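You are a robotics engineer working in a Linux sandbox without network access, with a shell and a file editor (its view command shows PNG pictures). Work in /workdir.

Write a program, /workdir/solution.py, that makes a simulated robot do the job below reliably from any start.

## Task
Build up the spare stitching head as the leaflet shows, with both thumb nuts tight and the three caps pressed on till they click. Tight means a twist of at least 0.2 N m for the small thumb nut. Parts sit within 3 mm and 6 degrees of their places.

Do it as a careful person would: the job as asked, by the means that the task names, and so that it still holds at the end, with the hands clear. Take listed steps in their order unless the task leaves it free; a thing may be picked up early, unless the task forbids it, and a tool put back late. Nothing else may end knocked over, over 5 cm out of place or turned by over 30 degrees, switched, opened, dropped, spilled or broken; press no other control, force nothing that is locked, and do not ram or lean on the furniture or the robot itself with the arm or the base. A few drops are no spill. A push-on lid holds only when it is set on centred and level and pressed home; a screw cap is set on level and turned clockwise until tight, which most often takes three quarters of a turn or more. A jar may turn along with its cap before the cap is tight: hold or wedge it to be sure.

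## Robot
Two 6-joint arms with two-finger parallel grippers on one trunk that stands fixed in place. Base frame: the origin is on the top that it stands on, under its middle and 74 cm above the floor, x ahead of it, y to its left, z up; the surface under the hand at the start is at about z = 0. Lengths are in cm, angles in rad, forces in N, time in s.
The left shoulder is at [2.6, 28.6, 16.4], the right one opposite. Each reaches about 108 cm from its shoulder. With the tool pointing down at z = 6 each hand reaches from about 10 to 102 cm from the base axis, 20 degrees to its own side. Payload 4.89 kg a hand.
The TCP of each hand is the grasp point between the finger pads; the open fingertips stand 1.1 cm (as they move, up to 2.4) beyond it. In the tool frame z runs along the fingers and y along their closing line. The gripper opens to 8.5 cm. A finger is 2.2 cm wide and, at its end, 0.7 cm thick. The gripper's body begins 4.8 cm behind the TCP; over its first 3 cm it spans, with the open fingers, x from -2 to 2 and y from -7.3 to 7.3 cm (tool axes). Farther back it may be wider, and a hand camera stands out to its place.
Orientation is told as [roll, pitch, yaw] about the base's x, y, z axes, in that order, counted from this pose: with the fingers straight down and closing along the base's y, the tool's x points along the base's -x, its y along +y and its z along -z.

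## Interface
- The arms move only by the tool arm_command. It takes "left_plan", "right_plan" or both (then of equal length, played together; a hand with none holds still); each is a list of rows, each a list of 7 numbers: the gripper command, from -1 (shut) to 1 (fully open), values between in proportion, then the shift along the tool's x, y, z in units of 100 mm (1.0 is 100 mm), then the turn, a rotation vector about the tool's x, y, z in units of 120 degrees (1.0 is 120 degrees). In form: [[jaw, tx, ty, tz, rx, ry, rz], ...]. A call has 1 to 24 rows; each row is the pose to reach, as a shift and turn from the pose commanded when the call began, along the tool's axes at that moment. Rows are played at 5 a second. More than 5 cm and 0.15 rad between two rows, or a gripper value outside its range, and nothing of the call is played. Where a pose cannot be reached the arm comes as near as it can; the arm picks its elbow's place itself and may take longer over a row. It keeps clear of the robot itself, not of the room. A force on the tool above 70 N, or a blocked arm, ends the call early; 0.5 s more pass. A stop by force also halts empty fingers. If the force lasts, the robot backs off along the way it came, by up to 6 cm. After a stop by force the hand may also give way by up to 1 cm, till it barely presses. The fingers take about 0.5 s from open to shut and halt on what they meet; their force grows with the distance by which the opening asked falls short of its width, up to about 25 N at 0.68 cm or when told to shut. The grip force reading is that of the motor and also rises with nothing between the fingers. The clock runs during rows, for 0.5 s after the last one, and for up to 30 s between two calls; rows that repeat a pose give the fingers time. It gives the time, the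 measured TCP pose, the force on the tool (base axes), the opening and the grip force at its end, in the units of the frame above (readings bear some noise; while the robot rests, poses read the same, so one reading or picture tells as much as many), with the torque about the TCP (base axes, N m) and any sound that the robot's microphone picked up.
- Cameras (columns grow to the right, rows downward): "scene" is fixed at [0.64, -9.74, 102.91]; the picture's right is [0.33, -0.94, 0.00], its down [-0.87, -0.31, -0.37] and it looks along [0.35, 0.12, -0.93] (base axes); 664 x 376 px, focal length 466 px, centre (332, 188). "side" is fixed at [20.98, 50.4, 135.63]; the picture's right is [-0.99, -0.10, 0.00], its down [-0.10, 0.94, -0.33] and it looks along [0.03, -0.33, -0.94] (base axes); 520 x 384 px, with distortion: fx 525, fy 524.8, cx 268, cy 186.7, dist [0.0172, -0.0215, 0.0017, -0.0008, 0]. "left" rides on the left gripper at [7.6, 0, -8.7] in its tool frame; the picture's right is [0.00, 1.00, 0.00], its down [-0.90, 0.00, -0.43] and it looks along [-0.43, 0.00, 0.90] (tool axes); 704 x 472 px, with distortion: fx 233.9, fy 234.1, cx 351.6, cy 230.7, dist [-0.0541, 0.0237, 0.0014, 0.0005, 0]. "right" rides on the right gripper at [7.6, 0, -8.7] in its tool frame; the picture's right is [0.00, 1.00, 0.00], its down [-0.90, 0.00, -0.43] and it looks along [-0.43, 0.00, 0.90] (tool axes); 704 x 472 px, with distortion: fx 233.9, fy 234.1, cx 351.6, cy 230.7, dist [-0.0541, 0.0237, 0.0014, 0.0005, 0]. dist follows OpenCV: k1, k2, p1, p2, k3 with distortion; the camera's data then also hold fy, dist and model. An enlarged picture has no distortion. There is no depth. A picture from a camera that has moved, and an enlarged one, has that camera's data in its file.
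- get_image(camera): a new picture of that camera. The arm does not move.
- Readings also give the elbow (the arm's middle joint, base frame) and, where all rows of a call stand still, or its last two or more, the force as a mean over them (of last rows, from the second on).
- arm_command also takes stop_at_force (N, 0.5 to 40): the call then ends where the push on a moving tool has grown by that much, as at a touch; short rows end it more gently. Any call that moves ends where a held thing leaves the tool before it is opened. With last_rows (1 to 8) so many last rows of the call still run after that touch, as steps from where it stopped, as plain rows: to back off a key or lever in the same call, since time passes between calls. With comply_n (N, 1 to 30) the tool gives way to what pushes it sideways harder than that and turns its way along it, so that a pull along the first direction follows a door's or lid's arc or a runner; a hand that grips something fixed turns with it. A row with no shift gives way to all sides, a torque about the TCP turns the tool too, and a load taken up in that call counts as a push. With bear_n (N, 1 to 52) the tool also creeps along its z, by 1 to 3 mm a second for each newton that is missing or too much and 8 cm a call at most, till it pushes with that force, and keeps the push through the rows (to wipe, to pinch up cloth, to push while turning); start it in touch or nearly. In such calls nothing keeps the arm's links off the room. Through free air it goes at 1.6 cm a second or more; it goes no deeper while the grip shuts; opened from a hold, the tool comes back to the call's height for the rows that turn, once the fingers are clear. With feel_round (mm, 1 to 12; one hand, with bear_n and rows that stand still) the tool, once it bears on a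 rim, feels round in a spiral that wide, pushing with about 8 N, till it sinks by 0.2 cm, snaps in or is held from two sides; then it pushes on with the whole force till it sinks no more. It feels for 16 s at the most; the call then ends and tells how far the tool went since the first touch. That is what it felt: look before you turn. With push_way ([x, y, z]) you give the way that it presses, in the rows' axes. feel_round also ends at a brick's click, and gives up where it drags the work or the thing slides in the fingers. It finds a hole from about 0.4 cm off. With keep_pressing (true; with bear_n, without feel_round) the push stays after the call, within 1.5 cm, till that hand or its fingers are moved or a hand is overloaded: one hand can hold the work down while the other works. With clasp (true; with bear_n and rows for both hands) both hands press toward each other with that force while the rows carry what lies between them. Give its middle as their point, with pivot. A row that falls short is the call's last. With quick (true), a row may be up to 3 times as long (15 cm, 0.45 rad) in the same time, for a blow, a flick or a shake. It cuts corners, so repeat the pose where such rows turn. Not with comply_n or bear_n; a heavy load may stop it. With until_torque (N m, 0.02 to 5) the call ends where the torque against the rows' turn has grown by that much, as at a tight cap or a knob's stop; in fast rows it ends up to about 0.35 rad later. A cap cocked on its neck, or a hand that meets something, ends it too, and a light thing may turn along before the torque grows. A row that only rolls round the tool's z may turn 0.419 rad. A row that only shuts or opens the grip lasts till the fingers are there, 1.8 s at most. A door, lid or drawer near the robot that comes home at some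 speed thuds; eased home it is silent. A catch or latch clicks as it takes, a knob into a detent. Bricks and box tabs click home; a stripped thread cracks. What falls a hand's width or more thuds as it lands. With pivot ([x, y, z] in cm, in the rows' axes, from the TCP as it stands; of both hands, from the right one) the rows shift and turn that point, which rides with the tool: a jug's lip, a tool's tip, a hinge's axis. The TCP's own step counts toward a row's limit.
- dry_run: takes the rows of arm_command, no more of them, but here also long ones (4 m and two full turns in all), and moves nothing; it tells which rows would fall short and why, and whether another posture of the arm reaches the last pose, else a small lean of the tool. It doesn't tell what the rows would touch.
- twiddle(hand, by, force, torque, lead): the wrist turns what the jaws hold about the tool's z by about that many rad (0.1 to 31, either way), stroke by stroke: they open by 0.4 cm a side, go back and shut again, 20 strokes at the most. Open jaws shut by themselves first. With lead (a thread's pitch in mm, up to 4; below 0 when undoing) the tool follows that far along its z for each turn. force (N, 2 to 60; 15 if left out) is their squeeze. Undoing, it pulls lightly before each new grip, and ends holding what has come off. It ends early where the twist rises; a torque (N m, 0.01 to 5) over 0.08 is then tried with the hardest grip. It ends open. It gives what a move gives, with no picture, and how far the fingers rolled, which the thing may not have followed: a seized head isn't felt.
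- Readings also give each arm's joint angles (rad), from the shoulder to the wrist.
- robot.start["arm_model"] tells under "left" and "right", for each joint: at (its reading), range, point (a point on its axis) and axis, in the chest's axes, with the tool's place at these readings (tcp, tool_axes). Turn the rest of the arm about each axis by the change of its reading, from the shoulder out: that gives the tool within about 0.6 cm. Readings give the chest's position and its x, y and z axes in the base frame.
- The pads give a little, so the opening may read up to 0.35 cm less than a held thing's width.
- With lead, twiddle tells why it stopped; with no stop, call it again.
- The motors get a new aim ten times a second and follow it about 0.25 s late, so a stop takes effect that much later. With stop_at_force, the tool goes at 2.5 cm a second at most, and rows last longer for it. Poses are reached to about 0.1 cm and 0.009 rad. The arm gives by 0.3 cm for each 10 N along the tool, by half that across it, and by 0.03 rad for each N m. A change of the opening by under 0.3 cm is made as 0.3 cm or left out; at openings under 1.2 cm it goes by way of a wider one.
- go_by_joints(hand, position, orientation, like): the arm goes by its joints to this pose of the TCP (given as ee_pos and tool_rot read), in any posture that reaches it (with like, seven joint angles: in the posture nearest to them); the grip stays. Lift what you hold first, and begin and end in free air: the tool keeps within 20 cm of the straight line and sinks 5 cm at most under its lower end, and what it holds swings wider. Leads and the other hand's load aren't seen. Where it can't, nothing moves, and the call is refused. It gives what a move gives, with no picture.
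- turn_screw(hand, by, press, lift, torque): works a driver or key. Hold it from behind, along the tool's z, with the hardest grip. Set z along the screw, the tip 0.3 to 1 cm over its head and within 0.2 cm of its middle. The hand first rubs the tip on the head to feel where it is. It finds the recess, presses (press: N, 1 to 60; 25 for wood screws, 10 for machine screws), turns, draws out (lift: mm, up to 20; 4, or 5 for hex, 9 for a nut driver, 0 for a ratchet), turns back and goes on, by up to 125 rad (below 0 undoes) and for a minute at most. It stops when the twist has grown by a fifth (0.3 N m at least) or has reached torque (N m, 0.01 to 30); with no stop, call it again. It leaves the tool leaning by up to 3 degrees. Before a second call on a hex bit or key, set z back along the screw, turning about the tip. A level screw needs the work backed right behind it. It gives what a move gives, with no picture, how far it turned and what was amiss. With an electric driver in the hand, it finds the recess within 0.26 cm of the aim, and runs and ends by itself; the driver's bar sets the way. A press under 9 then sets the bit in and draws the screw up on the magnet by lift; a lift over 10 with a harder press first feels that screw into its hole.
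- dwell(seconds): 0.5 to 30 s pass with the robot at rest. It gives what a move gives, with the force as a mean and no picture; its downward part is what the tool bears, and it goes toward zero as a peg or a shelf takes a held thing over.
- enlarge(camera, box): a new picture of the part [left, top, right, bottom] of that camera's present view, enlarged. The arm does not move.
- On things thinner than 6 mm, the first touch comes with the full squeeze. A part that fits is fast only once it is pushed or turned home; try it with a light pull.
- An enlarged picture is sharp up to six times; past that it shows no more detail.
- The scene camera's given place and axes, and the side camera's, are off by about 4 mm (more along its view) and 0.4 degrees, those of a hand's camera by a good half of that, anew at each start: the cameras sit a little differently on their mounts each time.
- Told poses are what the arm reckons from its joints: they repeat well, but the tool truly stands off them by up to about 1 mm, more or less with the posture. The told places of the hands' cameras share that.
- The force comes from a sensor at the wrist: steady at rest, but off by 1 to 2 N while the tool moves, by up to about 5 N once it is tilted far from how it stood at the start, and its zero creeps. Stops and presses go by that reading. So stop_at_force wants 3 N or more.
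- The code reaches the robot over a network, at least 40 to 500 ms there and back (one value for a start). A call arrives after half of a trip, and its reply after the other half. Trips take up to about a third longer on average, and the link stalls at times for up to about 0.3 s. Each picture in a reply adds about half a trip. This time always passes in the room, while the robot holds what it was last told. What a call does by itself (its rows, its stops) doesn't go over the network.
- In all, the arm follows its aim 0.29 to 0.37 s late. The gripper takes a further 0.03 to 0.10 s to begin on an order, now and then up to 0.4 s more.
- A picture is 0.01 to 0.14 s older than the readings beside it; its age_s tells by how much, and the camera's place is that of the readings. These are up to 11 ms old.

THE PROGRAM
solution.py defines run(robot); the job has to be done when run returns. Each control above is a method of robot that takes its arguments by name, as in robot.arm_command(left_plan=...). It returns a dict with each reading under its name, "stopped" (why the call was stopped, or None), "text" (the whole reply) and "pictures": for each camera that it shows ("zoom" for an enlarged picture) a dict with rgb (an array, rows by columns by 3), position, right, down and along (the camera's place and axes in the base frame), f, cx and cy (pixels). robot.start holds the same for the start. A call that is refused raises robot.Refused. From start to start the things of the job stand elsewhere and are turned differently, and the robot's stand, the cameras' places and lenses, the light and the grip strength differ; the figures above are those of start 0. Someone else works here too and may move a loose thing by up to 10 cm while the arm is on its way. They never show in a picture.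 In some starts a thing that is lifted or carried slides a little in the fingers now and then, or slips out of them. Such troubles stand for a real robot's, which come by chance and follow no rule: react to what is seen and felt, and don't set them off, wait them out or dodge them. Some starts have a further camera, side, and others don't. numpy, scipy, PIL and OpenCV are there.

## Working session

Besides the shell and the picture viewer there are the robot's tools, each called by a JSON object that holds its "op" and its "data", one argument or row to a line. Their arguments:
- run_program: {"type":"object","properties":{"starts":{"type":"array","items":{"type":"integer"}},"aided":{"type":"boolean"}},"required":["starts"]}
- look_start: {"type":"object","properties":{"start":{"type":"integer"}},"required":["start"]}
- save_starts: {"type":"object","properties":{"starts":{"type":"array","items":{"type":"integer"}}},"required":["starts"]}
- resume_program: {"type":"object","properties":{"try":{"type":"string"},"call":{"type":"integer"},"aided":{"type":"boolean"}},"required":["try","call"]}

Start 0 reads:
time: 0.0
left_ee_pos: [53.83, 15.95, 32.52]
left_tool_rot: [0.0, -0.002, 0.0]
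left_wrist_force: [0.0, 0.0, 0.0]
left_wrist_torque: [0.0, 0.0, 0.0]
left_opening: 8.53
left_grip_force: 0.0
left_joint angles: [0.25, 0.086, 0.0, 1.538, 1.625, 1.571, 0.251]
left_elbow: [9.3, 40.41, 58.79]
right_ee_pos: [49.84, -25.74, 26.12]
right_tool_rot: [0.0, 0.0, 0.0]
right_wrist_force: [0.0, 0.0, 0.0]
right_wrist_torque: [0.0, 0.0, 0.0]
right_opening: 8.53
right_grip_force: 0.0
right_joint angles: [0.065, -0.082, 0.0, 1.869, 1.787, 1.571, 0.065]
right_elbow: [2.5, -41.48, 58.78]
chest position: [-0.0, -0.0, 16.39]
chest axes: [[1.0, 0.0, 0.0], [0.0, 1.0, 0.0], [0.0, 0.0, 1.0]]
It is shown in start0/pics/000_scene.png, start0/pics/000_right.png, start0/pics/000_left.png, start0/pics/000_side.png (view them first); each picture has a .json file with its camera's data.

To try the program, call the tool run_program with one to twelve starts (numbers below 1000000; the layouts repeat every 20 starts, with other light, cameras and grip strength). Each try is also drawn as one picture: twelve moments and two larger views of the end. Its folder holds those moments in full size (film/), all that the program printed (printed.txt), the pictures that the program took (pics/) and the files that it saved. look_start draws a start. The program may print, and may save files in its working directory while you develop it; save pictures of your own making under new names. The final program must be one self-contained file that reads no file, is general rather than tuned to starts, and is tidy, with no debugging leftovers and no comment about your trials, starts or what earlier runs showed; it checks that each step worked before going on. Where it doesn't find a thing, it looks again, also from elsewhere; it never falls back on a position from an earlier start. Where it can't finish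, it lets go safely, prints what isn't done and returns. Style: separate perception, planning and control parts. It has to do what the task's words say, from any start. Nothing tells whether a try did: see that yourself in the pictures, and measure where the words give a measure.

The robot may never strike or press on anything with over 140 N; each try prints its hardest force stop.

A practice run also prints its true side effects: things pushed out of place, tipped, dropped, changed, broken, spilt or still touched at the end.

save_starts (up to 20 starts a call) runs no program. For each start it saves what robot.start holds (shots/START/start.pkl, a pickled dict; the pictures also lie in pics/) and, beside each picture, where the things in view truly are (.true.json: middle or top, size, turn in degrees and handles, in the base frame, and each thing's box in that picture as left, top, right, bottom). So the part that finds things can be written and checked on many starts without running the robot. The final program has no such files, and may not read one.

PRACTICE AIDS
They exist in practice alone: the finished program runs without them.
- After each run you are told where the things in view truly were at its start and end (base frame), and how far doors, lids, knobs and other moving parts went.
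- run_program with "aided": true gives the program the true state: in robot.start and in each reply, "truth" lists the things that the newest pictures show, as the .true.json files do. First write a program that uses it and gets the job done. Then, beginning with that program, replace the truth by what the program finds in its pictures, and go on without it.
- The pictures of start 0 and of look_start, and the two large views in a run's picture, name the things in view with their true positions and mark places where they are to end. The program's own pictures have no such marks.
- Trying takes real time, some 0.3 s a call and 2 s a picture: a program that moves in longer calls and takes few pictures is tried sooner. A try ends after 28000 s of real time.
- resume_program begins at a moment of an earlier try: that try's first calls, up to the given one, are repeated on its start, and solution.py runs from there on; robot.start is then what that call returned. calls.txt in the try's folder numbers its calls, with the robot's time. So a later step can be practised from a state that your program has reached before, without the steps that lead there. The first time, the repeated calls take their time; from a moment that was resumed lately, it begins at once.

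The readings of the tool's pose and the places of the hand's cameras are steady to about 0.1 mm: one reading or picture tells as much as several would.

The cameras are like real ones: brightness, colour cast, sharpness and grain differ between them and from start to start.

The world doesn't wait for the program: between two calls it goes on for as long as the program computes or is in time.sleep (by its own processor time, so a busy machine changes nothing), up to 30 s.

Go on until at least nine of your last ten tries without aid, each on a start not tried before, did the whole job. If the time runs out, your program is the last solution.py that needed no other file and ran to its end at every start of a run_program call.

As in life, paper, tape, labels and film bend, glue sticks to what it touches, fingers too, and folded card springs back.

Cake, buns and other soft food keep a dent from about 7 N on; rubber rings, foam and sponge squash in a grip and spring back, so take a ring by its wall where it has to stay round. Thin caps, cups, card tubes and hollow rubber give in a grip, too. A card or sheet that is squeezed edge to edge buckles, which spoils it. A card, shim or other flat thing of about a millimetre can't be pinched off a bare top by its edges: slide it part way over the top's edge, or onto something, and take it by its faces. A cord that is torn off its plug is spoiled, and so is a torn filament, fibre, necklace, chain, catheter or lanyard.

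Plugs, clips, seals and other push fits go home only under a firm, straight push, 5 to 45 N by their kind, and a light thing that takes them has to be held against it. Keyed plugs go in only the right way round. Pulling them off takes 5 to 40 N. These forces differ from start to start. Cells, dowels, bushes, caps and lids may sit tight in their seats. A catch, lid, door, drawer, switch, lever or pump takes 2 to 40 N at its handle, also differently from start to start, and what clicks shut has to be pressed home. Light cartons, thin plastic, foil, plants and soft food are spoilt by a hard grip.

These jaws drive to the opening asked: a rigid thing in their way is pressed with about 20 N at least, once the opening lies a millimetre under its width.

```bash
cd /workdir; ls -laR . | head -50; for f in start0/pics/*.json; do echo $f; cat $f; echo; done; nproc; free -g; python3 -V
```

```text
.:
total 16
drwxr-xr-x  4 agent agent 4096 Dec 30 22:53 .
drwxr-xr-x 22 root  root  4096 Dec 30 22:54 ..
drwxr-xr-x  2 agent agent 4096 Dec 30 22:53 pics
drwxr-xr-x  3 agent agent 4096 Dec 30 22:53 start0

./pics:
total 8
drwxr-xr-x 2 agent agent 4096 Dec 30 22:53 .
drwxr-xr-x 4 agent agent 4096 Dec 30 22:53 ..

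./start0:
total 12
drwxr-xr-x 3 agent agent 4096 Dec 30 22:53 .
drwxr-xr-x 4 agent agent 4096 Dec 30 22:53 ..
drwxr-xr-x 2 agent agent 4096 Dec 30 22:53 pics

./start0/pics:
total 1436
drwxr-xr-x 2 agent agent   4096 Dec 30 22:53 .
drwxr-xr-x 3 agent agent   4096 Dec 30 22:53 ..
-rw-r--r-- 1 agent agent    270 Jan  1  1970 000_left.json
-rw-r--r-- 1 agent agent 367478 Jan  1  1970 000_left.png
-rw-r--r-- 1 agent agent    272 Jan  1  1970 000_right.json
-rw-r--r-- 1 agent agent 399618 Jan  1  1970 000_right.png
-rw-r--r-- 1 agent agent    195 Jan  1  1970 000_scene.json
-rw-r--r-- 1 agent agent 362317 Jan  1  1970 000_scene.png
-rw-r--r-- 1 agent agent    275 Jan  1  1970 000_side.json
-rw-r--r-- 1 agent agent 308293 Jan  1  1970 000_side.png
start0/pics/000_left.json
{"position": [46.32, 16.0, 41.25], "right": [-0.001, 1.0, -0.0008], "down": [0.9018, 0.0013, 0.4323], "along": [0.4323, -0.0003, -0.9018], "f": 233.9, "cx": 351.6, "cy": 230.7, "fy": 234.1, "dist": [-0.0541, 0.0237, 0.0014, 0.0005, 0], "model": "radial", "age_s": 0.044}
start0/pics/000_right.json
{"position": [42.26, -25.82, 34.81], "right": [-0.0007, 1.0, -0.0002], "down": [0.9026, 0.0008, 0.4307], "along": [0.4307, 0.0001, -0.9026], "f": 233.9, "cx": 351.6, "cy": 230.7, "fy": 234.1, "dist": [-0.0541, 0.0237, 0.0014, 0.0005, 0], "model": "radial", "age_s": 0.031}
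start0/pics/000_scene.json
{"position": [0.64, -9.74, 102.91], "right": [0.3345, -0.9424, 0.0], "down": [-0.8743, -0.3103, -0.3731], "along": [0.3516, 0.1248, -0.9278], "f": 466.5, "cx": 332.0, "cy": 188.0, "age_s": 0.019}
start0/pics/000_side.json
{"position": [20.98, 50.4, 135.63], "right": [-0.9946, -0.1041, 0.0], "down": [-0.0982, 0.9381, -0.3323], "along": [0.0346, -0.3305, -0.9432], "f": 525.0, "cx": 268.0, "cy": 186.7, "fy": 524.8, "dist": [0.0172, -0.0215, 0.0017, -0.0008, 0], "model": "radial", "age_s": 0.032}
2
               total        used        free      shared  buff/cache   available
Mem:               3           0           3           0           0           3
Swap:              0           0           0
Python 3.13.15
```

View /workdir/start0/pics/000_scene.png

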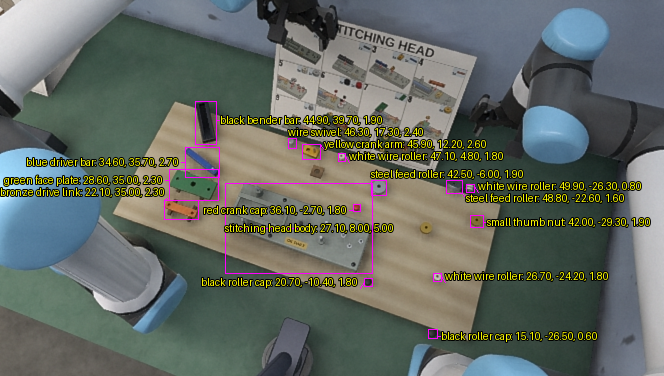

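View /workdir/start0/pics/000_right.png

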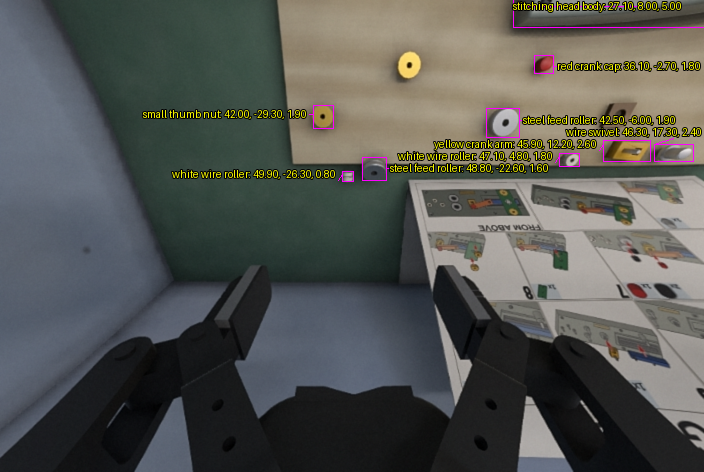

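View /workdir/start0/pics/000_left.png

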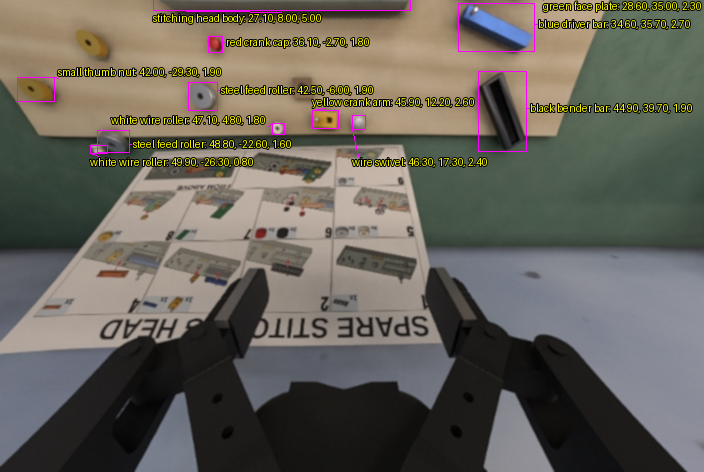

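View /workdir/start0/pics/000_side.png

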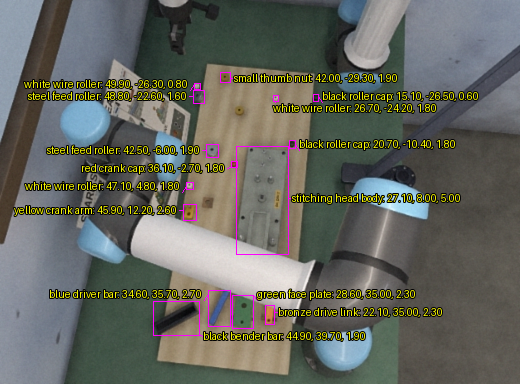

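{"op": "save_starts", "data": {
  "starts": [0,1,2,3,4,5,6,7,8,9,10,11,12,13,14,15,16,17,18,19]
}}

```text
shots/0: start.pkl, pics/000_scene.true.json, pics/000_right.true.json, pics/000_left.true.json, pics/000_side.true.json
shots/1: start.pkl, pics/000_scene.true.json, pics/000_right.true.json, pics/000_left.true.json, pics/000_side.true.json
shots/2: start.pkl, pics/000_scene.true.json, pics/000_right.true.json, pics/000_left.true.json, pics/000_side.true.json
shots/3: start.pkl, pics/000_scene.true.json, pics/000_right.true.json, pics/000_left.true.json, pics/000_side.true.json
shots/4: start.pkl, pics/000_scene.true.json, pics/000_right.true.json, pics/000_left.true.json, pics/000_side.true.json
shots/5: start.pkl, pics/000_scene.true.json, pics/000_right.true.json, pics/000_left.true.json, pics/000_side.true.json
shots/6: start.pkl, pics/000_scene.true.json, pics/000_right.true.json, pics/000_left.true.json, pics/000_side.true.json
shots/7: start.pkl, pics/000_scene.true.json, pics/000_right.true.json, pics/000_left.true.json, pics/000_side.true.json
shots/8: start.pkl, pics/000_scene.true.json, pics/000_right.true.json, pics/000_left.true.json, pics/000_side.true.json
shots/9: start.pkl, pics/000_scene.true.json, pics/000_right.true.json, pics/000_left.true.json, pics/000_side.true.json
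shots/10: start.pkl, pics/000_scene.true.json, pics/000_right.true.json, pics/000_left.true.json, pics/000_side.true.json
shots/11: start.pkl, pics/000_scene.true.json, pics/000_right.true.json, pics/000_left.true.json, pics/000_side.true.json
shots/12: start.pkl, pics/000_scene.true.json, pics/000_right.true.json, pics/000_left.true.json, pics/000_side.true.json
shots/13: start.pkl, pics/000_scene.true.json, pics/000_right.true.json, pics/000_left.true.json, pics/000_side.true.json
shots/14: start.pkl, pics/000_scene.true.json, pics/000_right.true.json, pics/000_left.true.json, pics/000_side.true.json
shots/15: start.pkl, pics/000_scene.true.json, pics/000_right.true.json, pics/000_left.true.json, pics/000_side.true.json
shots/16: start.pkl, pics/000_scene.true.json, pics/000_right.true.json, pics/000_left.true.json, pics/000_side.true.json
shots/17: start.pkl, pics/000_scene.true.json, pics/000_right.true.json, pics/000_left.true.json, pics/000_side.true.json
shots/18: start.pkl, pics/000_scene.true.json, pics/000_right.true.json, pics/000_left.true.json, pics/000_side.true.json
shots/19: start.pkl, pics/000_scene.true.json, pics/000_right.true.json, pics/000_left.true.json, pics/000_side.true.json
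```

```bash
cd /workdir; ls shots/0 shots/0/pics; cat shots/0/pics/000_scene.true.json; echo; python3 -c "
import pickle
d=pickle.load(open('shots/0/start.pkl','rb'))
for k,v in d.items():
    if k=='pictures':
        for c,p in v.items(): print(c,{a:(b.shape if hasattr(b,'shape') else b) for a,b in p.items()})
    else: print(k,v)
"
```

```text
shots/0:
pics
start.pkl

shots/0/pics:
000_left.json
000_left.png
000_left.true.json
000_right.json
000_right.png
000_right.true.json
000_scene.json
000_scene.png
000_scene.true.json
000_side.json
000_side.png
000_side.true.json
{"time_s": 0.0, "things": [{"name": "stitching head body", "centre": [27.1, 8.0, 5.0], "size": [31.0, 11.0, 7.6], "yaw": -90.0, "tilt": 0, "foot_top_z": [1.2, 8.8], "box": [225, 183, 372, 273]}, {"name": "black bender bar", "centre": [44.9, 39.7, 1.9], "size": [11.0, 3.2, 1.4], "yaw": 34.0, "tilt": 0, "foot_top_z": [1.2, 2.6], "box": [195, 101, 216, 144]}, {"name": "blue driver bar", "centre": [34.6, 35.7, 2.7], "size": [9.8, 1.4, 2.9], "yaw": -109.0, "tilt": 0, "foot_top_z": [1.2, 4.1], "box": [185, 147, 219, 177]}, {"name": "yellow crank arm", "centre": [45.9, 12.2, 2.6], "size": [2.2, 3.7, 2.8], "yaw": 175.0, "tilt": 0, "foot_top_z": [1.2, 4.0], "box": [302, 144, 320, 159]}, {"name": "bronze drive link", "centre": [22.1, 35.0, 2.3], "size": [7.7, 1.8, 0.8], "yaw": -90.0, "tilt": 0, "foot_top_z": [1.9, 2.7], "box": [164, 200, 198, 219]}, {"name": "steel feed roller", "centre": [42.5, -6.0, 1.9], "size": [3.4, 3.4, 1.4], "yaw": 149.0, "tilt": 0, "foot_top_z": [1.2, 2.6], "box": [371, 180, 386, 195]}, {"name": "steel feed roller", "centre": [48.8, -22.6, 1.6], "size": [3.4, 3.4, 1.4], "yaw": 61.0, "tilt": 37, "foot_top_z": [-0.4, 3.5], "box": [446, 180, 462, 193]}, {"name": "white wire roller", "centre":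 [47.1, 4.8, 1.8], "size": [1.6, 1.6, 1.2], "yaw": -89.0, "tilt": 0, "foot_top_z": [1.2, 2.4], "box": [338, 153, 345, 161]}, {"name": "white wire roller", "centre": [49.9, -26.3, 0.8], "size": [1.6, 1.6, 1.2], "yaw": -88.0, "tilt": 90, "foot_top_z": [-0.3, 1.9], "box": [466, 184, 474, 192]}, {"name": "white wire roller", "centre": [26.7, -24.2, 1.8], "size": [1.6, 1.6, 1.2], "yaw": -164.0, "tilt": 0, "foot_top_z": [1.2, 2.4], "box": [433, 273, 441, 281]}, {"name": "green face plate", "centre": [28.6, 35.0, 2.3], "size": [10.4, 4.4, 0.8], "yaw": -90.0, "tilt": 0, "foot_top_z": [1.9, 2.7], "box": [169, 169, 218, 200]}, {"name": "wire swivel", "centre": [46.3, 17.3, 2.4], "size": [2.0, 2.0, 2.4], "yaw": -154.0, "tilt": 0, "foot_top_z": [1.2, 3.6], "box": [288, 138, 296, 148]}, {"name": "red crank cap", "centre": [36.1, -2.7, 1.8], "size": [1.5, 1.5, 1.2], "yaw": -164.0, "tilt": 0, "foot_top_z": [1.2, 2.4], "box": [353, 204, 360, 211]}, {"name": "black roller cap", "centre": [15.1, -26.5, 0.6], "size": [1.7, 1.7, 1.2], "yaw": 105.0, "tilt": 0, "foot_top_z": [0.0, 1.2], "box": [428, 329, 437, 338]}, {"name": "small thumb nut", "centre": [42.0, -29.3, 1.9], "size": [2.6, 2.6, 1.4], "yaw": -180.0, "tilt": 0, "foot_top_z": [1.2, 2.6], "box": [470, 215, 483, 227]}, {"name": "black roller cap", "centre": [20.7, -10.4, 1.8], "size": [1.7, 1.7, 1.2], "yaw": -168.0, "tilt": 0, "foot_top_z": [1.2, 2.4], "box": [364, 278, 372, 286]}]}
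stopped None
text time: 0.0
left_ee_pos: [53.83, 15.95, 32.52]
left_tool_rot: [0.0, -0.002, 0.0]
left_wrist_force: [0.0, 0.0, 0.0]
left_wrist_torque: [0.0, 0.0, 0.0]
left_opening: 8.53
left_grip_force: 0.0
left_joint angles: [0.25, 0.086, 0.0, 1.538, 1.625, 1.571, 0.251]
left_elbow: [9.3, 40.41, 58.79]
right_ee_pos: [49.84, -25.74, 26.12]
right_tool_rot: [0.0, 0.0, 0.0]
right_wrist_force: [0.0, 0.0, 0.0]
right_wrist_torque: [0.0, 0.0, 0.0]
right_opening: 8.53
right_grip_force: 0.0
right_joint angles: [0.065, -0.082, 0.0, 1.869, 1.787, 1.571, 0.065]
right_elbow: [2.5, -41.48, 58.78]
chest position: [-0.0, -0.0, 16.39]
chest axes: [[1.0, 0.0, 0.0], [0.0, 1.0, 0.0], [0.0, 0.0, 1.0]]
time 0.0
left_ee_pos [53.83, 15.95, 32.52]
left_tool_rot [0.0, -0.002, 0.0]
left_wrist_force [0.0, 0.0, 0.0]
left_wrist_torque [0.0, 0.0, 0.0]
left_opening 8.53
left_grip_force 0.0
left_joint angles [0.25, 0.086, 0.0, 1.538, 1.625, 1.571, 0.251]
left_elbow [9.3, 40.41, 58.79]
right_ee_pos [49.84, -25.74, 26.12]
right_tool_rot [0.0, 0.0, 0.0]
right_wrist_force [0.0, 0.0, 0.0]
right_wrist_torque [0.0, 0.0, 0.0]
right_opening 8.53
right_grip_force 0.0
right_joint angles [0.065, -0.082, 0.0, 1.869, 1.787, 1.571, 0.065]
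right_elbow [2.5, -41.48, 58.78]
chest position [-0.0, -0.0, 16.39]
chest axes [[1.0, 0.0, 0.0], [0.0, 1.0, 0.0], [0.0, 0.0, 1.0]]
scene {'position': (3,), 'right': (3,), 'down': (3,), 'along': (3,), 'f': 466.5, 'cx': 332.0, 'cy': 188.0, 'age_s': 0.019, 'rgb': (376, 664, 3)}
right {'position': (3,), 'right': (3,), 'down': (3,), 'along': (3,), 'f': 233.9, 'cx': 351.6, 'cy': 230.7, 'fy': 234.1, 'dist': (5,), 'model': 'radial', 'age_s': 0.031, 'rgb': (472, 704, 3)}
left {'position': (3,), 'right': (3,), 'down': (3,), 'along': (3,), 'f': 233.9, 'cx': 351.6, 'cy': 230.7, 'fy': 234.1, 'dist': (5,), 'model': 'radial', 'age_s': 0.044, 'rgb': (472, 704, 3)}
side {'position': (3,), 'right': (3,), 'down': (3,), 'along': (3,), 'f': 525.0, 'cx': 268.0, 'cy': 186.7, 'fy': 524.8, 'dist': (5,), 'model': 'radial', 'age_s': 0.032, 'rgb': (384, 520, 3)}
arm_model {'left': {'at': [0.25011, 0.08482, 0.0, 1.53798, 1.6242, 1.5708, 0.25045], 'range': [[-2.96706, 2.96706], [-1.65806, 1.95477], [0.0, 0.0], [0.03491, 2.86234], [-1.15192, 4.76475], [-2.96706, 2.96706], [-3.05433, 3.05433]], 'point': [[6.0, 42.0, 0.0], [2.58, 28.63, 0.0], [2.58, 28.63, 0.0], [9.32, 40.43, 42.35], [47.24, 30.74, 40.31], [44.1, 18.43, 40.31], [53.8, 15.95, 30.33]], 'axis': [[0.0, 0.0, -1.0], [0.2476, 0.9689, 0.0], [0.0, 0.0, 0.0], [0.2476, 0.9689, 0.0], [-0.2476, -0.9689, 0.0], [0.9689, -0.2476, 0.0015], [-0.0014, 0.0004, 1.0]], 'slides': [False, False, False, False, False, False, False], 'tcp': [53.82, 15.95, 16.12], 'tool_axes': [[-1.0, -0.0003, -0.0014], [-0.0003, 1.0, -0.0004], [0.0014, -0.0004, -1.0]]}, 'right': {'at': [0.06405, -0.08186, 0.0, 1.86942, 1.78722, 1.57045, 0.06388], 'range': [[-2.96706, 2.96706], [-1.65806, 1.95477], [0.0, 0.0], [0.03491, 2.86234], [-1.15192, 4.76475], [-2.96706, 2.96706], [-3.05433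, 3.05433]], 'point': [[6.0, -42.0, 0.0], [5.12, -28.23, 0.0], [5.12, -28.23, 0.0], [2.49, -41.52, 42.36], [40.69, -39.07, 33.93], [39.88, -26.4, 33.93], [49.85, -25.76, 23.93]], 'axis': [[0.0, 0.0, 1.0], [-0.064, 0.9979, 0.0], [0.0, 0.0, 0.0], [-0.064, 0.9979, 0.0], [0.064, -0.9979, 0.0], [-0.9979, -0.064, 0.0003], [-0.0004, 0.0003, -1.0]], 'slides': [False, False, False, False, False, False, False], 'tcp': [49.85, -25.75, 9.72], 'tool_axes': [[-1.0, -0.0002, 0.0004], [-0.0002, 1.0, 0.0003], [-0.0004, 0.0003, -1.0]]}}
```

```bash
cd /workdir; cat > montage.py <<'E'
import sys
from PIL import Image
def montage(files,out,cols,scale=1):
    ims=[Image.open(f).convert('RGB') for f in files]
    w=max(i.width for i in ims);h=max(i.height for i in ims)
    w=int(w*scale);h=int(h*scale)
    rows=(len(ims)+cols-1)//cols
    M=Image.new('RGB',(w*cols,h*rows))
    for k,i in enumerate(ims):
        M.paste(i.resize((int(i.width*scale),int(i.height*scale)),Image.LANCZOS),((k%cols)*w,(k//cols)*h))
    M.save(out)
if __name__=='__main__':
    montage(sys.argv[4:],sys.argv[1],int(sys.argv[2]),float(sys.argv[3]))
E
mkdir -p v; python3 montage.py v/a.png 3 1 shots/{0,1,2,3,4,5,6,7,8}/pics/000_scene.png;python3 montage.py v/b.png 3 1 shots/{9,10,11,12,13,14,15,16,17,18,19}/pics/000_scene.png
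python3 - <<'E'
import json,glob,pickle
for s in range(20):
    T={}
    for f in glob.glob(f'/workdir/shots/{s}/pics/*.true.json'):
        for t in json.load(open(f))['things']:
            T[(t['name'],tuple(t['centre']))]=t
    d=pickle.load(open(f'/workdir/shots/{s}/start.pkl','rb'))
    print('---',s,d['left_ee_pos'],d['right_ee_pos'],d['left_tool_rot'],d['right_tool_rot'],list(d['pictures']), d['chest position'])
    if s<4:
      for k in sorted(T):
        t=T[k];print('  ',t['name'],t['centre'],t['size'],t['yaw'],t['tilt'],t['foot_top_z'])
E
```

```text
--- 0 [53.83, 15.95, 32.52] [49.84, -25.74, 26.12] [0.0, -0.002, 0.0] [0.0, 0.0, 0.0] ['scene', 'right', 'left', 'side'] [-0.0, -0.0, 16.39]
   black bender bar [44.9, 39.7, 1.9] [11.0, 3.2, 1.4] 34.0 0 [1.2, 2.6]
   black roller cap [15.1, -26.5, 0.6] [1.7, 1.7, 1.2] 105.0 0 [0.0, 1.2]
   black roller cap [20.7, -10.4, 1.8] [1.7, 1.7, 1.2] -168.0 0 [1.2, 2.4]
   blue driver bar [34.6, 35.7, 2.7] [9.8, 1.4, 2.9] -109.0 0 [1.2, 4.1]
   bronze drive link [22.1, 35.0, 2.3] [7.7, 1.8, 0.8] -90.0 0 [1.9, 2.7]
   green face plate [28.6, 35.0, 2.3] [10.4, 4.4, 0.8] -90.0 0 [1.9, 2.7]
   red crank cap [36.1, -2.7, 1.8] [1.5, 1.5, 1.2] -164.0 0 [1.2, 2.4]
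   small thumb nut [42.0, -29.3, 1.9] [2.6, 2.6, 1.4] -180.0 0 [1.2, 2.6]
   steel feed roller [42.5, -6.0, 1.9] [3.4, 3.4, 1.4] 149.0 0 [1.2, 2.6]
   steel feed roller [48.8, -22.6, 1.6] [3.4, 3.4, 1.4] 61.0 37 [-0.4, 3.5]
   stitching head body [27.1, 8.0, 5.0] [31.0, 11.0, 7.6] -90.0 0 [1.2, 8.8]
   white wire roller [26.7, -24.2, 1.8] [1.6, 1.6, 1.2] -164.0 0 [1.2, 2.4]
   white wire roller [47.1, 4.8, 1.8] [1.6, 1.6, 1.2] -89.0 0 [1.2, 2.4]
   white wire roller [49.9, -26.3, 0.8] [1.6, 1.6, 1.2] -88.0 90 [-0.3, 1.9]
   wire swivel [46.3, 17.3, 2.4] [2.0, 2.0, 2.4] -154.0 0 [1.2, 3.6]
   yellow crank arm [45.9, 12.2, 2.6] [2.2, 3.7, 2.8] 175.0 0 [1.2, 4.0]
--- 1 [57.67, 32.25, 30.95] [56.34, -22.46, 35.99] [0.0, 0.0, 0.0] [0.0, 0.0, 0.0] ['scene', 'right', 'left', 'side'] [0.0, -0.01, 16.41]
   black bender bar [51.1, 43.0, 1.9] [11.0, 3.2, 1.4] 177.0 0 [1.2, 2.6]
   black roller cap [13.5, 8.5, 0.6] [1.7, 1.7, 1.2] -158.0 0 [0.0, 1.2]
   black roller cap [17.2, 9.0, 0.6] [1.7, 1.7, 1.2] 129.0 180 [0.0, 1.2]
   blue driver bar [39.9, 46.4, 2.7] [9.8, 1.4, 2.9] 78.0 0 [1.2, 4.1]
   bronze drive link [27.1, 40.0, 2.3] [7.7, 1.8, 0.8] -90.0 0 [1.9, 2.7]
   green face plate [33.6, 40.0, 2.3] [10.4, 4.4, 0.8] -90.0 0 [1.9, 2.7]
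   red crank cap [40.1, -4.8, 1.8] [1.5, 1.5, 1.2] 147.0 0 [1.2, 2.4]
   small thumb nut [33.7, -6.3, 1.9] [2.6, 2.6, 1.4] 39.0 0 [1.2, 2.6]
   steel feed roller [37.7, -19.3, 1.9] [3.4, 3.4, 1.4] -87.0 0 [1.2, 2.6]
   steel feed roller [48.7, -5.0, 1.9] [3.4, 3.4, 1.4] 69.0 0 [1.2, 2.6]
   stitching head body [32.1, 13.0, 5.0] [31.0, 11.0, 7.6] -90.0 0 [1.2, 8.8]
   white wire roller [48.8, -9.6, 1.8] [1.6, 1.6, 1.2] -1.0 0 [1.2, 2.4]
   white wire roller [48.8, 2.4, 1.8] [1.6, 1.6, 1.2] -25.0 0 [1.2, 2.4]
   white wire roller [52.5, -13.7, 1.8] [1.6, 1.6, 1.2] -129.0 0 [1.2, 2.4]
   wire swivel [50.3, 32.7, 2.4] [2.0, 2.0, 2.4] 120.0 0 [1.2, 3.6]
   yellow crank arm [41.6, 10.3, 2.6] [2.2, 3.7, 2.8] 1.0 0 [1.2, 4.0]
--- 2 [49.58, 26.13, 32.52] [63.11, -21.31, 28.15] [0.0, 0.0, 0.002] [0.0, 0.002, -0.002] ['scene', 'right', 'left', 'side'] [-0.02, -0.0, 16.41]
   black bender bar [52.4, 45.3, 1.9] [11.0, 3.2, 1.4] 35.0 0 [1.2, 2.6]
   black roller cap [16.3, -0.3, 0.6] [1.7, 1.7, 1.2] 138.0 0 [0.0, 1.2]
   black roller cap [21.9, -17.2, 1.8] [1.7, 1.7, 1.2] 28.0 0 [1.2, 2.4]
   blue driver bar [46.8, 36.0, 2.7] [9.8, 1.4, 2.9] -159.0 0 [1.2, 4.1]
   bronze drive link [27.1, 40.0, 2.3] [7.7, 1.8, 0.8] -90.0 0 [1.9, 2.7]
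   green face plate [33.6, 40.0, 2.3] [10.4, 4.4, 0.8] -90.0 0 [1.9, 2.7]
   red crank cap [42.2, 27.2, 1.8] [1.5, 1.5, 1.2] 19.0 0 [1.2, 2.4]
   small thumb nut [52.8, -19.4, 1.9] [2.6, 2.6, 1.4] 45.0 0 [1.2, 2.6]
   steel feed roller [34.3, -17.4, 1.9] [3.4, 3.4, 1.4] -39.0 0 [1.2, 2.6]
   steel feed roller [41.6, -1.7, 1.9] [3.4, 3.4, 1.4] -48.0 0 [1.2, 2.6]
   stitching head body [32.1, 13.0, 5.0] [31.0, 11.0, 7.6] -90.0 0 [1.2, 8.8]
   white wire roller [46.3, 18.6, 1.8] [1.6, 1.6, 1.2] 101.0 0 [1.2, 2.4]
   white wire roller [47.2, -14.6, 1.8] [1.6, 1.6, 1.2] 13.0 0 [1.2, 2.4]
   white wire roller [51.2, -14.1, 1.8] [1.6, 1.6, 1.2] -53.0 0 [1.2, 2.4]
   wire swivel [42.6, 5.0, 2.4] [2.0, 2.0, 2.4] 107.0 0 [1.2, 3.6]
   yellow crank arm [47.1, 23.6, 2.6] [2.2, 3.7, 2.8] -80.0 0 [1.2, 4.0]
--- 3 [57.79, 19.41, 35.25] [64.16, -36.03, 30.18] [0.0, 0.0, 0.0] [-0.004, -0.002, 0.002] ['scene', 'right', 'left', 'side'] [-0.01, 0.01, 16.42]
   black bender bar [52.3, 46.1, 1.9] [11.0, 3.2, 1.4] 44.0 0 [1.2, 2.6]
   black roller cap [18.4, 26.0, 0.6] [1.7, 1.7, 1.2] 3.0 0 [0.0, 1.2]
   black roller cap [22.4, -2.2, 1.8] [1.7, 1.7, 1.2] 86.0 0 [1.2, 2.4]
   blue driver bar [40.6, 40.0, 2.7] [9.8, 1.4, 2.9] -90.0 0 [1.2, 4.1]
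   bronze drive link [27.1, 40.0, 2.3] [7.7, 1.8, 0.8] -90.0 0 [1.9, 2.7]
   green face plate [33.6, 40.0, 2.3] [10.4, 4.4, 0.8] -90.0 0 [1.9, 2.7]
   red crank cap [50.8, 11.1, 1.8] [1.5, 1.5, 1.2] 40.0 0 [1.2, 2.4]
   small thumb nut [37.0, -24.2, 1.9] [2.6, 2.6, 1.4] 103.0 0 [1.2, 2.6]
   steel feed roller [44.3, -4.8, 1.9] [3.4, 3.4, 1.4] -70.0 0 [1.2, 2.6]
   steel feed roller [52.8, -20.1, 1.9] [3.4, 3.4, 1.4] -68.0 0 [1.2, 2.6]
   stitching head body [32.1, 13.0, 5.0] [31.0, 11.0, 7.6] -90.0 0 [1.2, 8.8]
   white wire roller [41.5, -28.4, 1.8] [1.6, 1.6, 1.2] 85.0 0 [1.2, 2.4]
   white wire roller [45.2, 10.7, 1.8] [1.6, 1.6, 1.2] 93.0 0 [1.2, 2.4]
   white wire roller [46.4, -12.0, 1.8] [1.6, 1.6, 1.2] -164.0 0 [1.2, 2.4]
   wire swivel [49.2, 28.4, 2.4] [2.0, 2.0, 2.4] -135.0 0 [1.2, 3.6]
   yellow crank arm [42.0, 5.6, 2.6] [2.2, 3.7, 2.8] -61.0 0 [1.2, 4.0]
--- 4 [52.73, 19.18, 35.81] [48.38, -28.42, 31.03] [0.0, 0.0, 0.0] [0.0, 0.0, 0.0] ['scene', 'right', 'left', 'side'] [0.02, -0.02, 16.41]
--- 5 [52.74, 19.08, 29.27] [53.22, -17.81, 32.99] [0.001, 0.0, -0.003] [0.002, 0.002, -0.002] ['scene', 'right', 'left', 'side'] [0.0, -0.01, 16.39]
--- 6 [54.66, 12.65, 33.77] [51.06, -23.28, 33.65] [0.0, 0.0, 0.0] [0.0, 0.0, 0.0] ['scene', 'right', 'left', 'side'] [0.01, 0.01, 16.39]
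--- 7 [47.41, 2.42, 27.75] [48.03, -50.35, 33.07] [0.0, 0.0, 0.002] [-0.002, -0.002, 0.001] ['scene', 'right', 'left', 'side'] [0.03, 0.02, 16.4]
--- 8 [49.23, 26.93, 29.14] [51.26, -22.8, 34.6] [-0.002, 0.0, 0.0] [0.0, 0.0, 0.0] ['scene', 'right', 'left', 'side'] [0.02, 0.0, 16.39]
--- 9 [55.9, 5.44, 35.45] [45.78, -46.86, 29.06] [0.0, 0.0, 0.002] [0.0, 0.0, 0.0] ['scene', 'right', 'left', 'side'] [-0.02, -0.01, 16.4]
--- 10 [52.61, 19.61, 29.59] [56.56, -26.58, 34.36] [0.0, 0.0, 0.0] [0.0, 0.0, 0.0] ['scene', 'right', 'left', 'side'] [-0.0, -0.01, 16.39]
--- 11 [54.95, 11.38, 29.36] [58.09, -47.08, 35.48] [0.0, 0.0, 0.0] [0.0, 0.0, 0.0] ['scene', 'right', 'left', 'side'] [-0.0, 0.0, 16.39]
--- 12 [55.57, 23.52, 32.24] [59.44, -27.03, 34.14] [0.0, 0.0, 0.0] [0.0, 0.0, 0.0] ['scene', 'right', 'left', 'side'] [0.01, 0.02, 16.4]
--- 13 [50.71, 31.96, 35.36] [58.24, -16.75, 29.9] [0.0, 0.0, 0.002] [0.0, 0.0, 0.0] ['scene', 'right', 'left', 'side'] [0.01, 0.01, 16.41]
--- 14 [52.18, 20.69, 28.66] [47.26, -30.18, 31.2] [0.0, 0.0, 0.0] [0.002, 0.001, 0.0] ['scene', 'right', 'left', 'side'] [-0.0, -0.01, 16.4]
--- 15 [50.99, 23.3, 28.46] [54.32, -14.0, 29.54] [0.0, 0.0, -0.002] [0.0, 0.0, 0.002] ['scene', 'right', 'left', 'side'] [-0.01, 0.01, 16.38]
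--- 16 [53.69, 16.39, 31.38] [52.13, -20.77, 30.31] [0.0, -0.002, 0.002] [0.0, 0.0, 0.0] ['scene', 'right', 'left', 'side'] [0.01, -0.01, 16.37]
--- 17 [64.23, 42.76, 30.35] [52.08, -20.78, 33.45] [0.0, 0.002, 0.0] [0.0, -0.002, 0.002] ['scene', 'right', 'left', 'side'] [-0.01, 0.0, 16.41]
--- 18 [38.85, 0.63, 36.11] [48.96, -44.69, 36.13] [0.0, 0.0, 0.002] [0.002, -0.002, 0.003] ['scene', 'right', 'left', 'side'] [-0.01, -0.01, 16.42]
--- 19 [54.16, 14.67, 34.6] [62.69, -33.13, 33.49] [0.0, 0.0, 0.002] [-0.002, -0.002, 0.002] ['scene', 'right', 'left', 'side'] [0.0, -0.01, 16.41]
```

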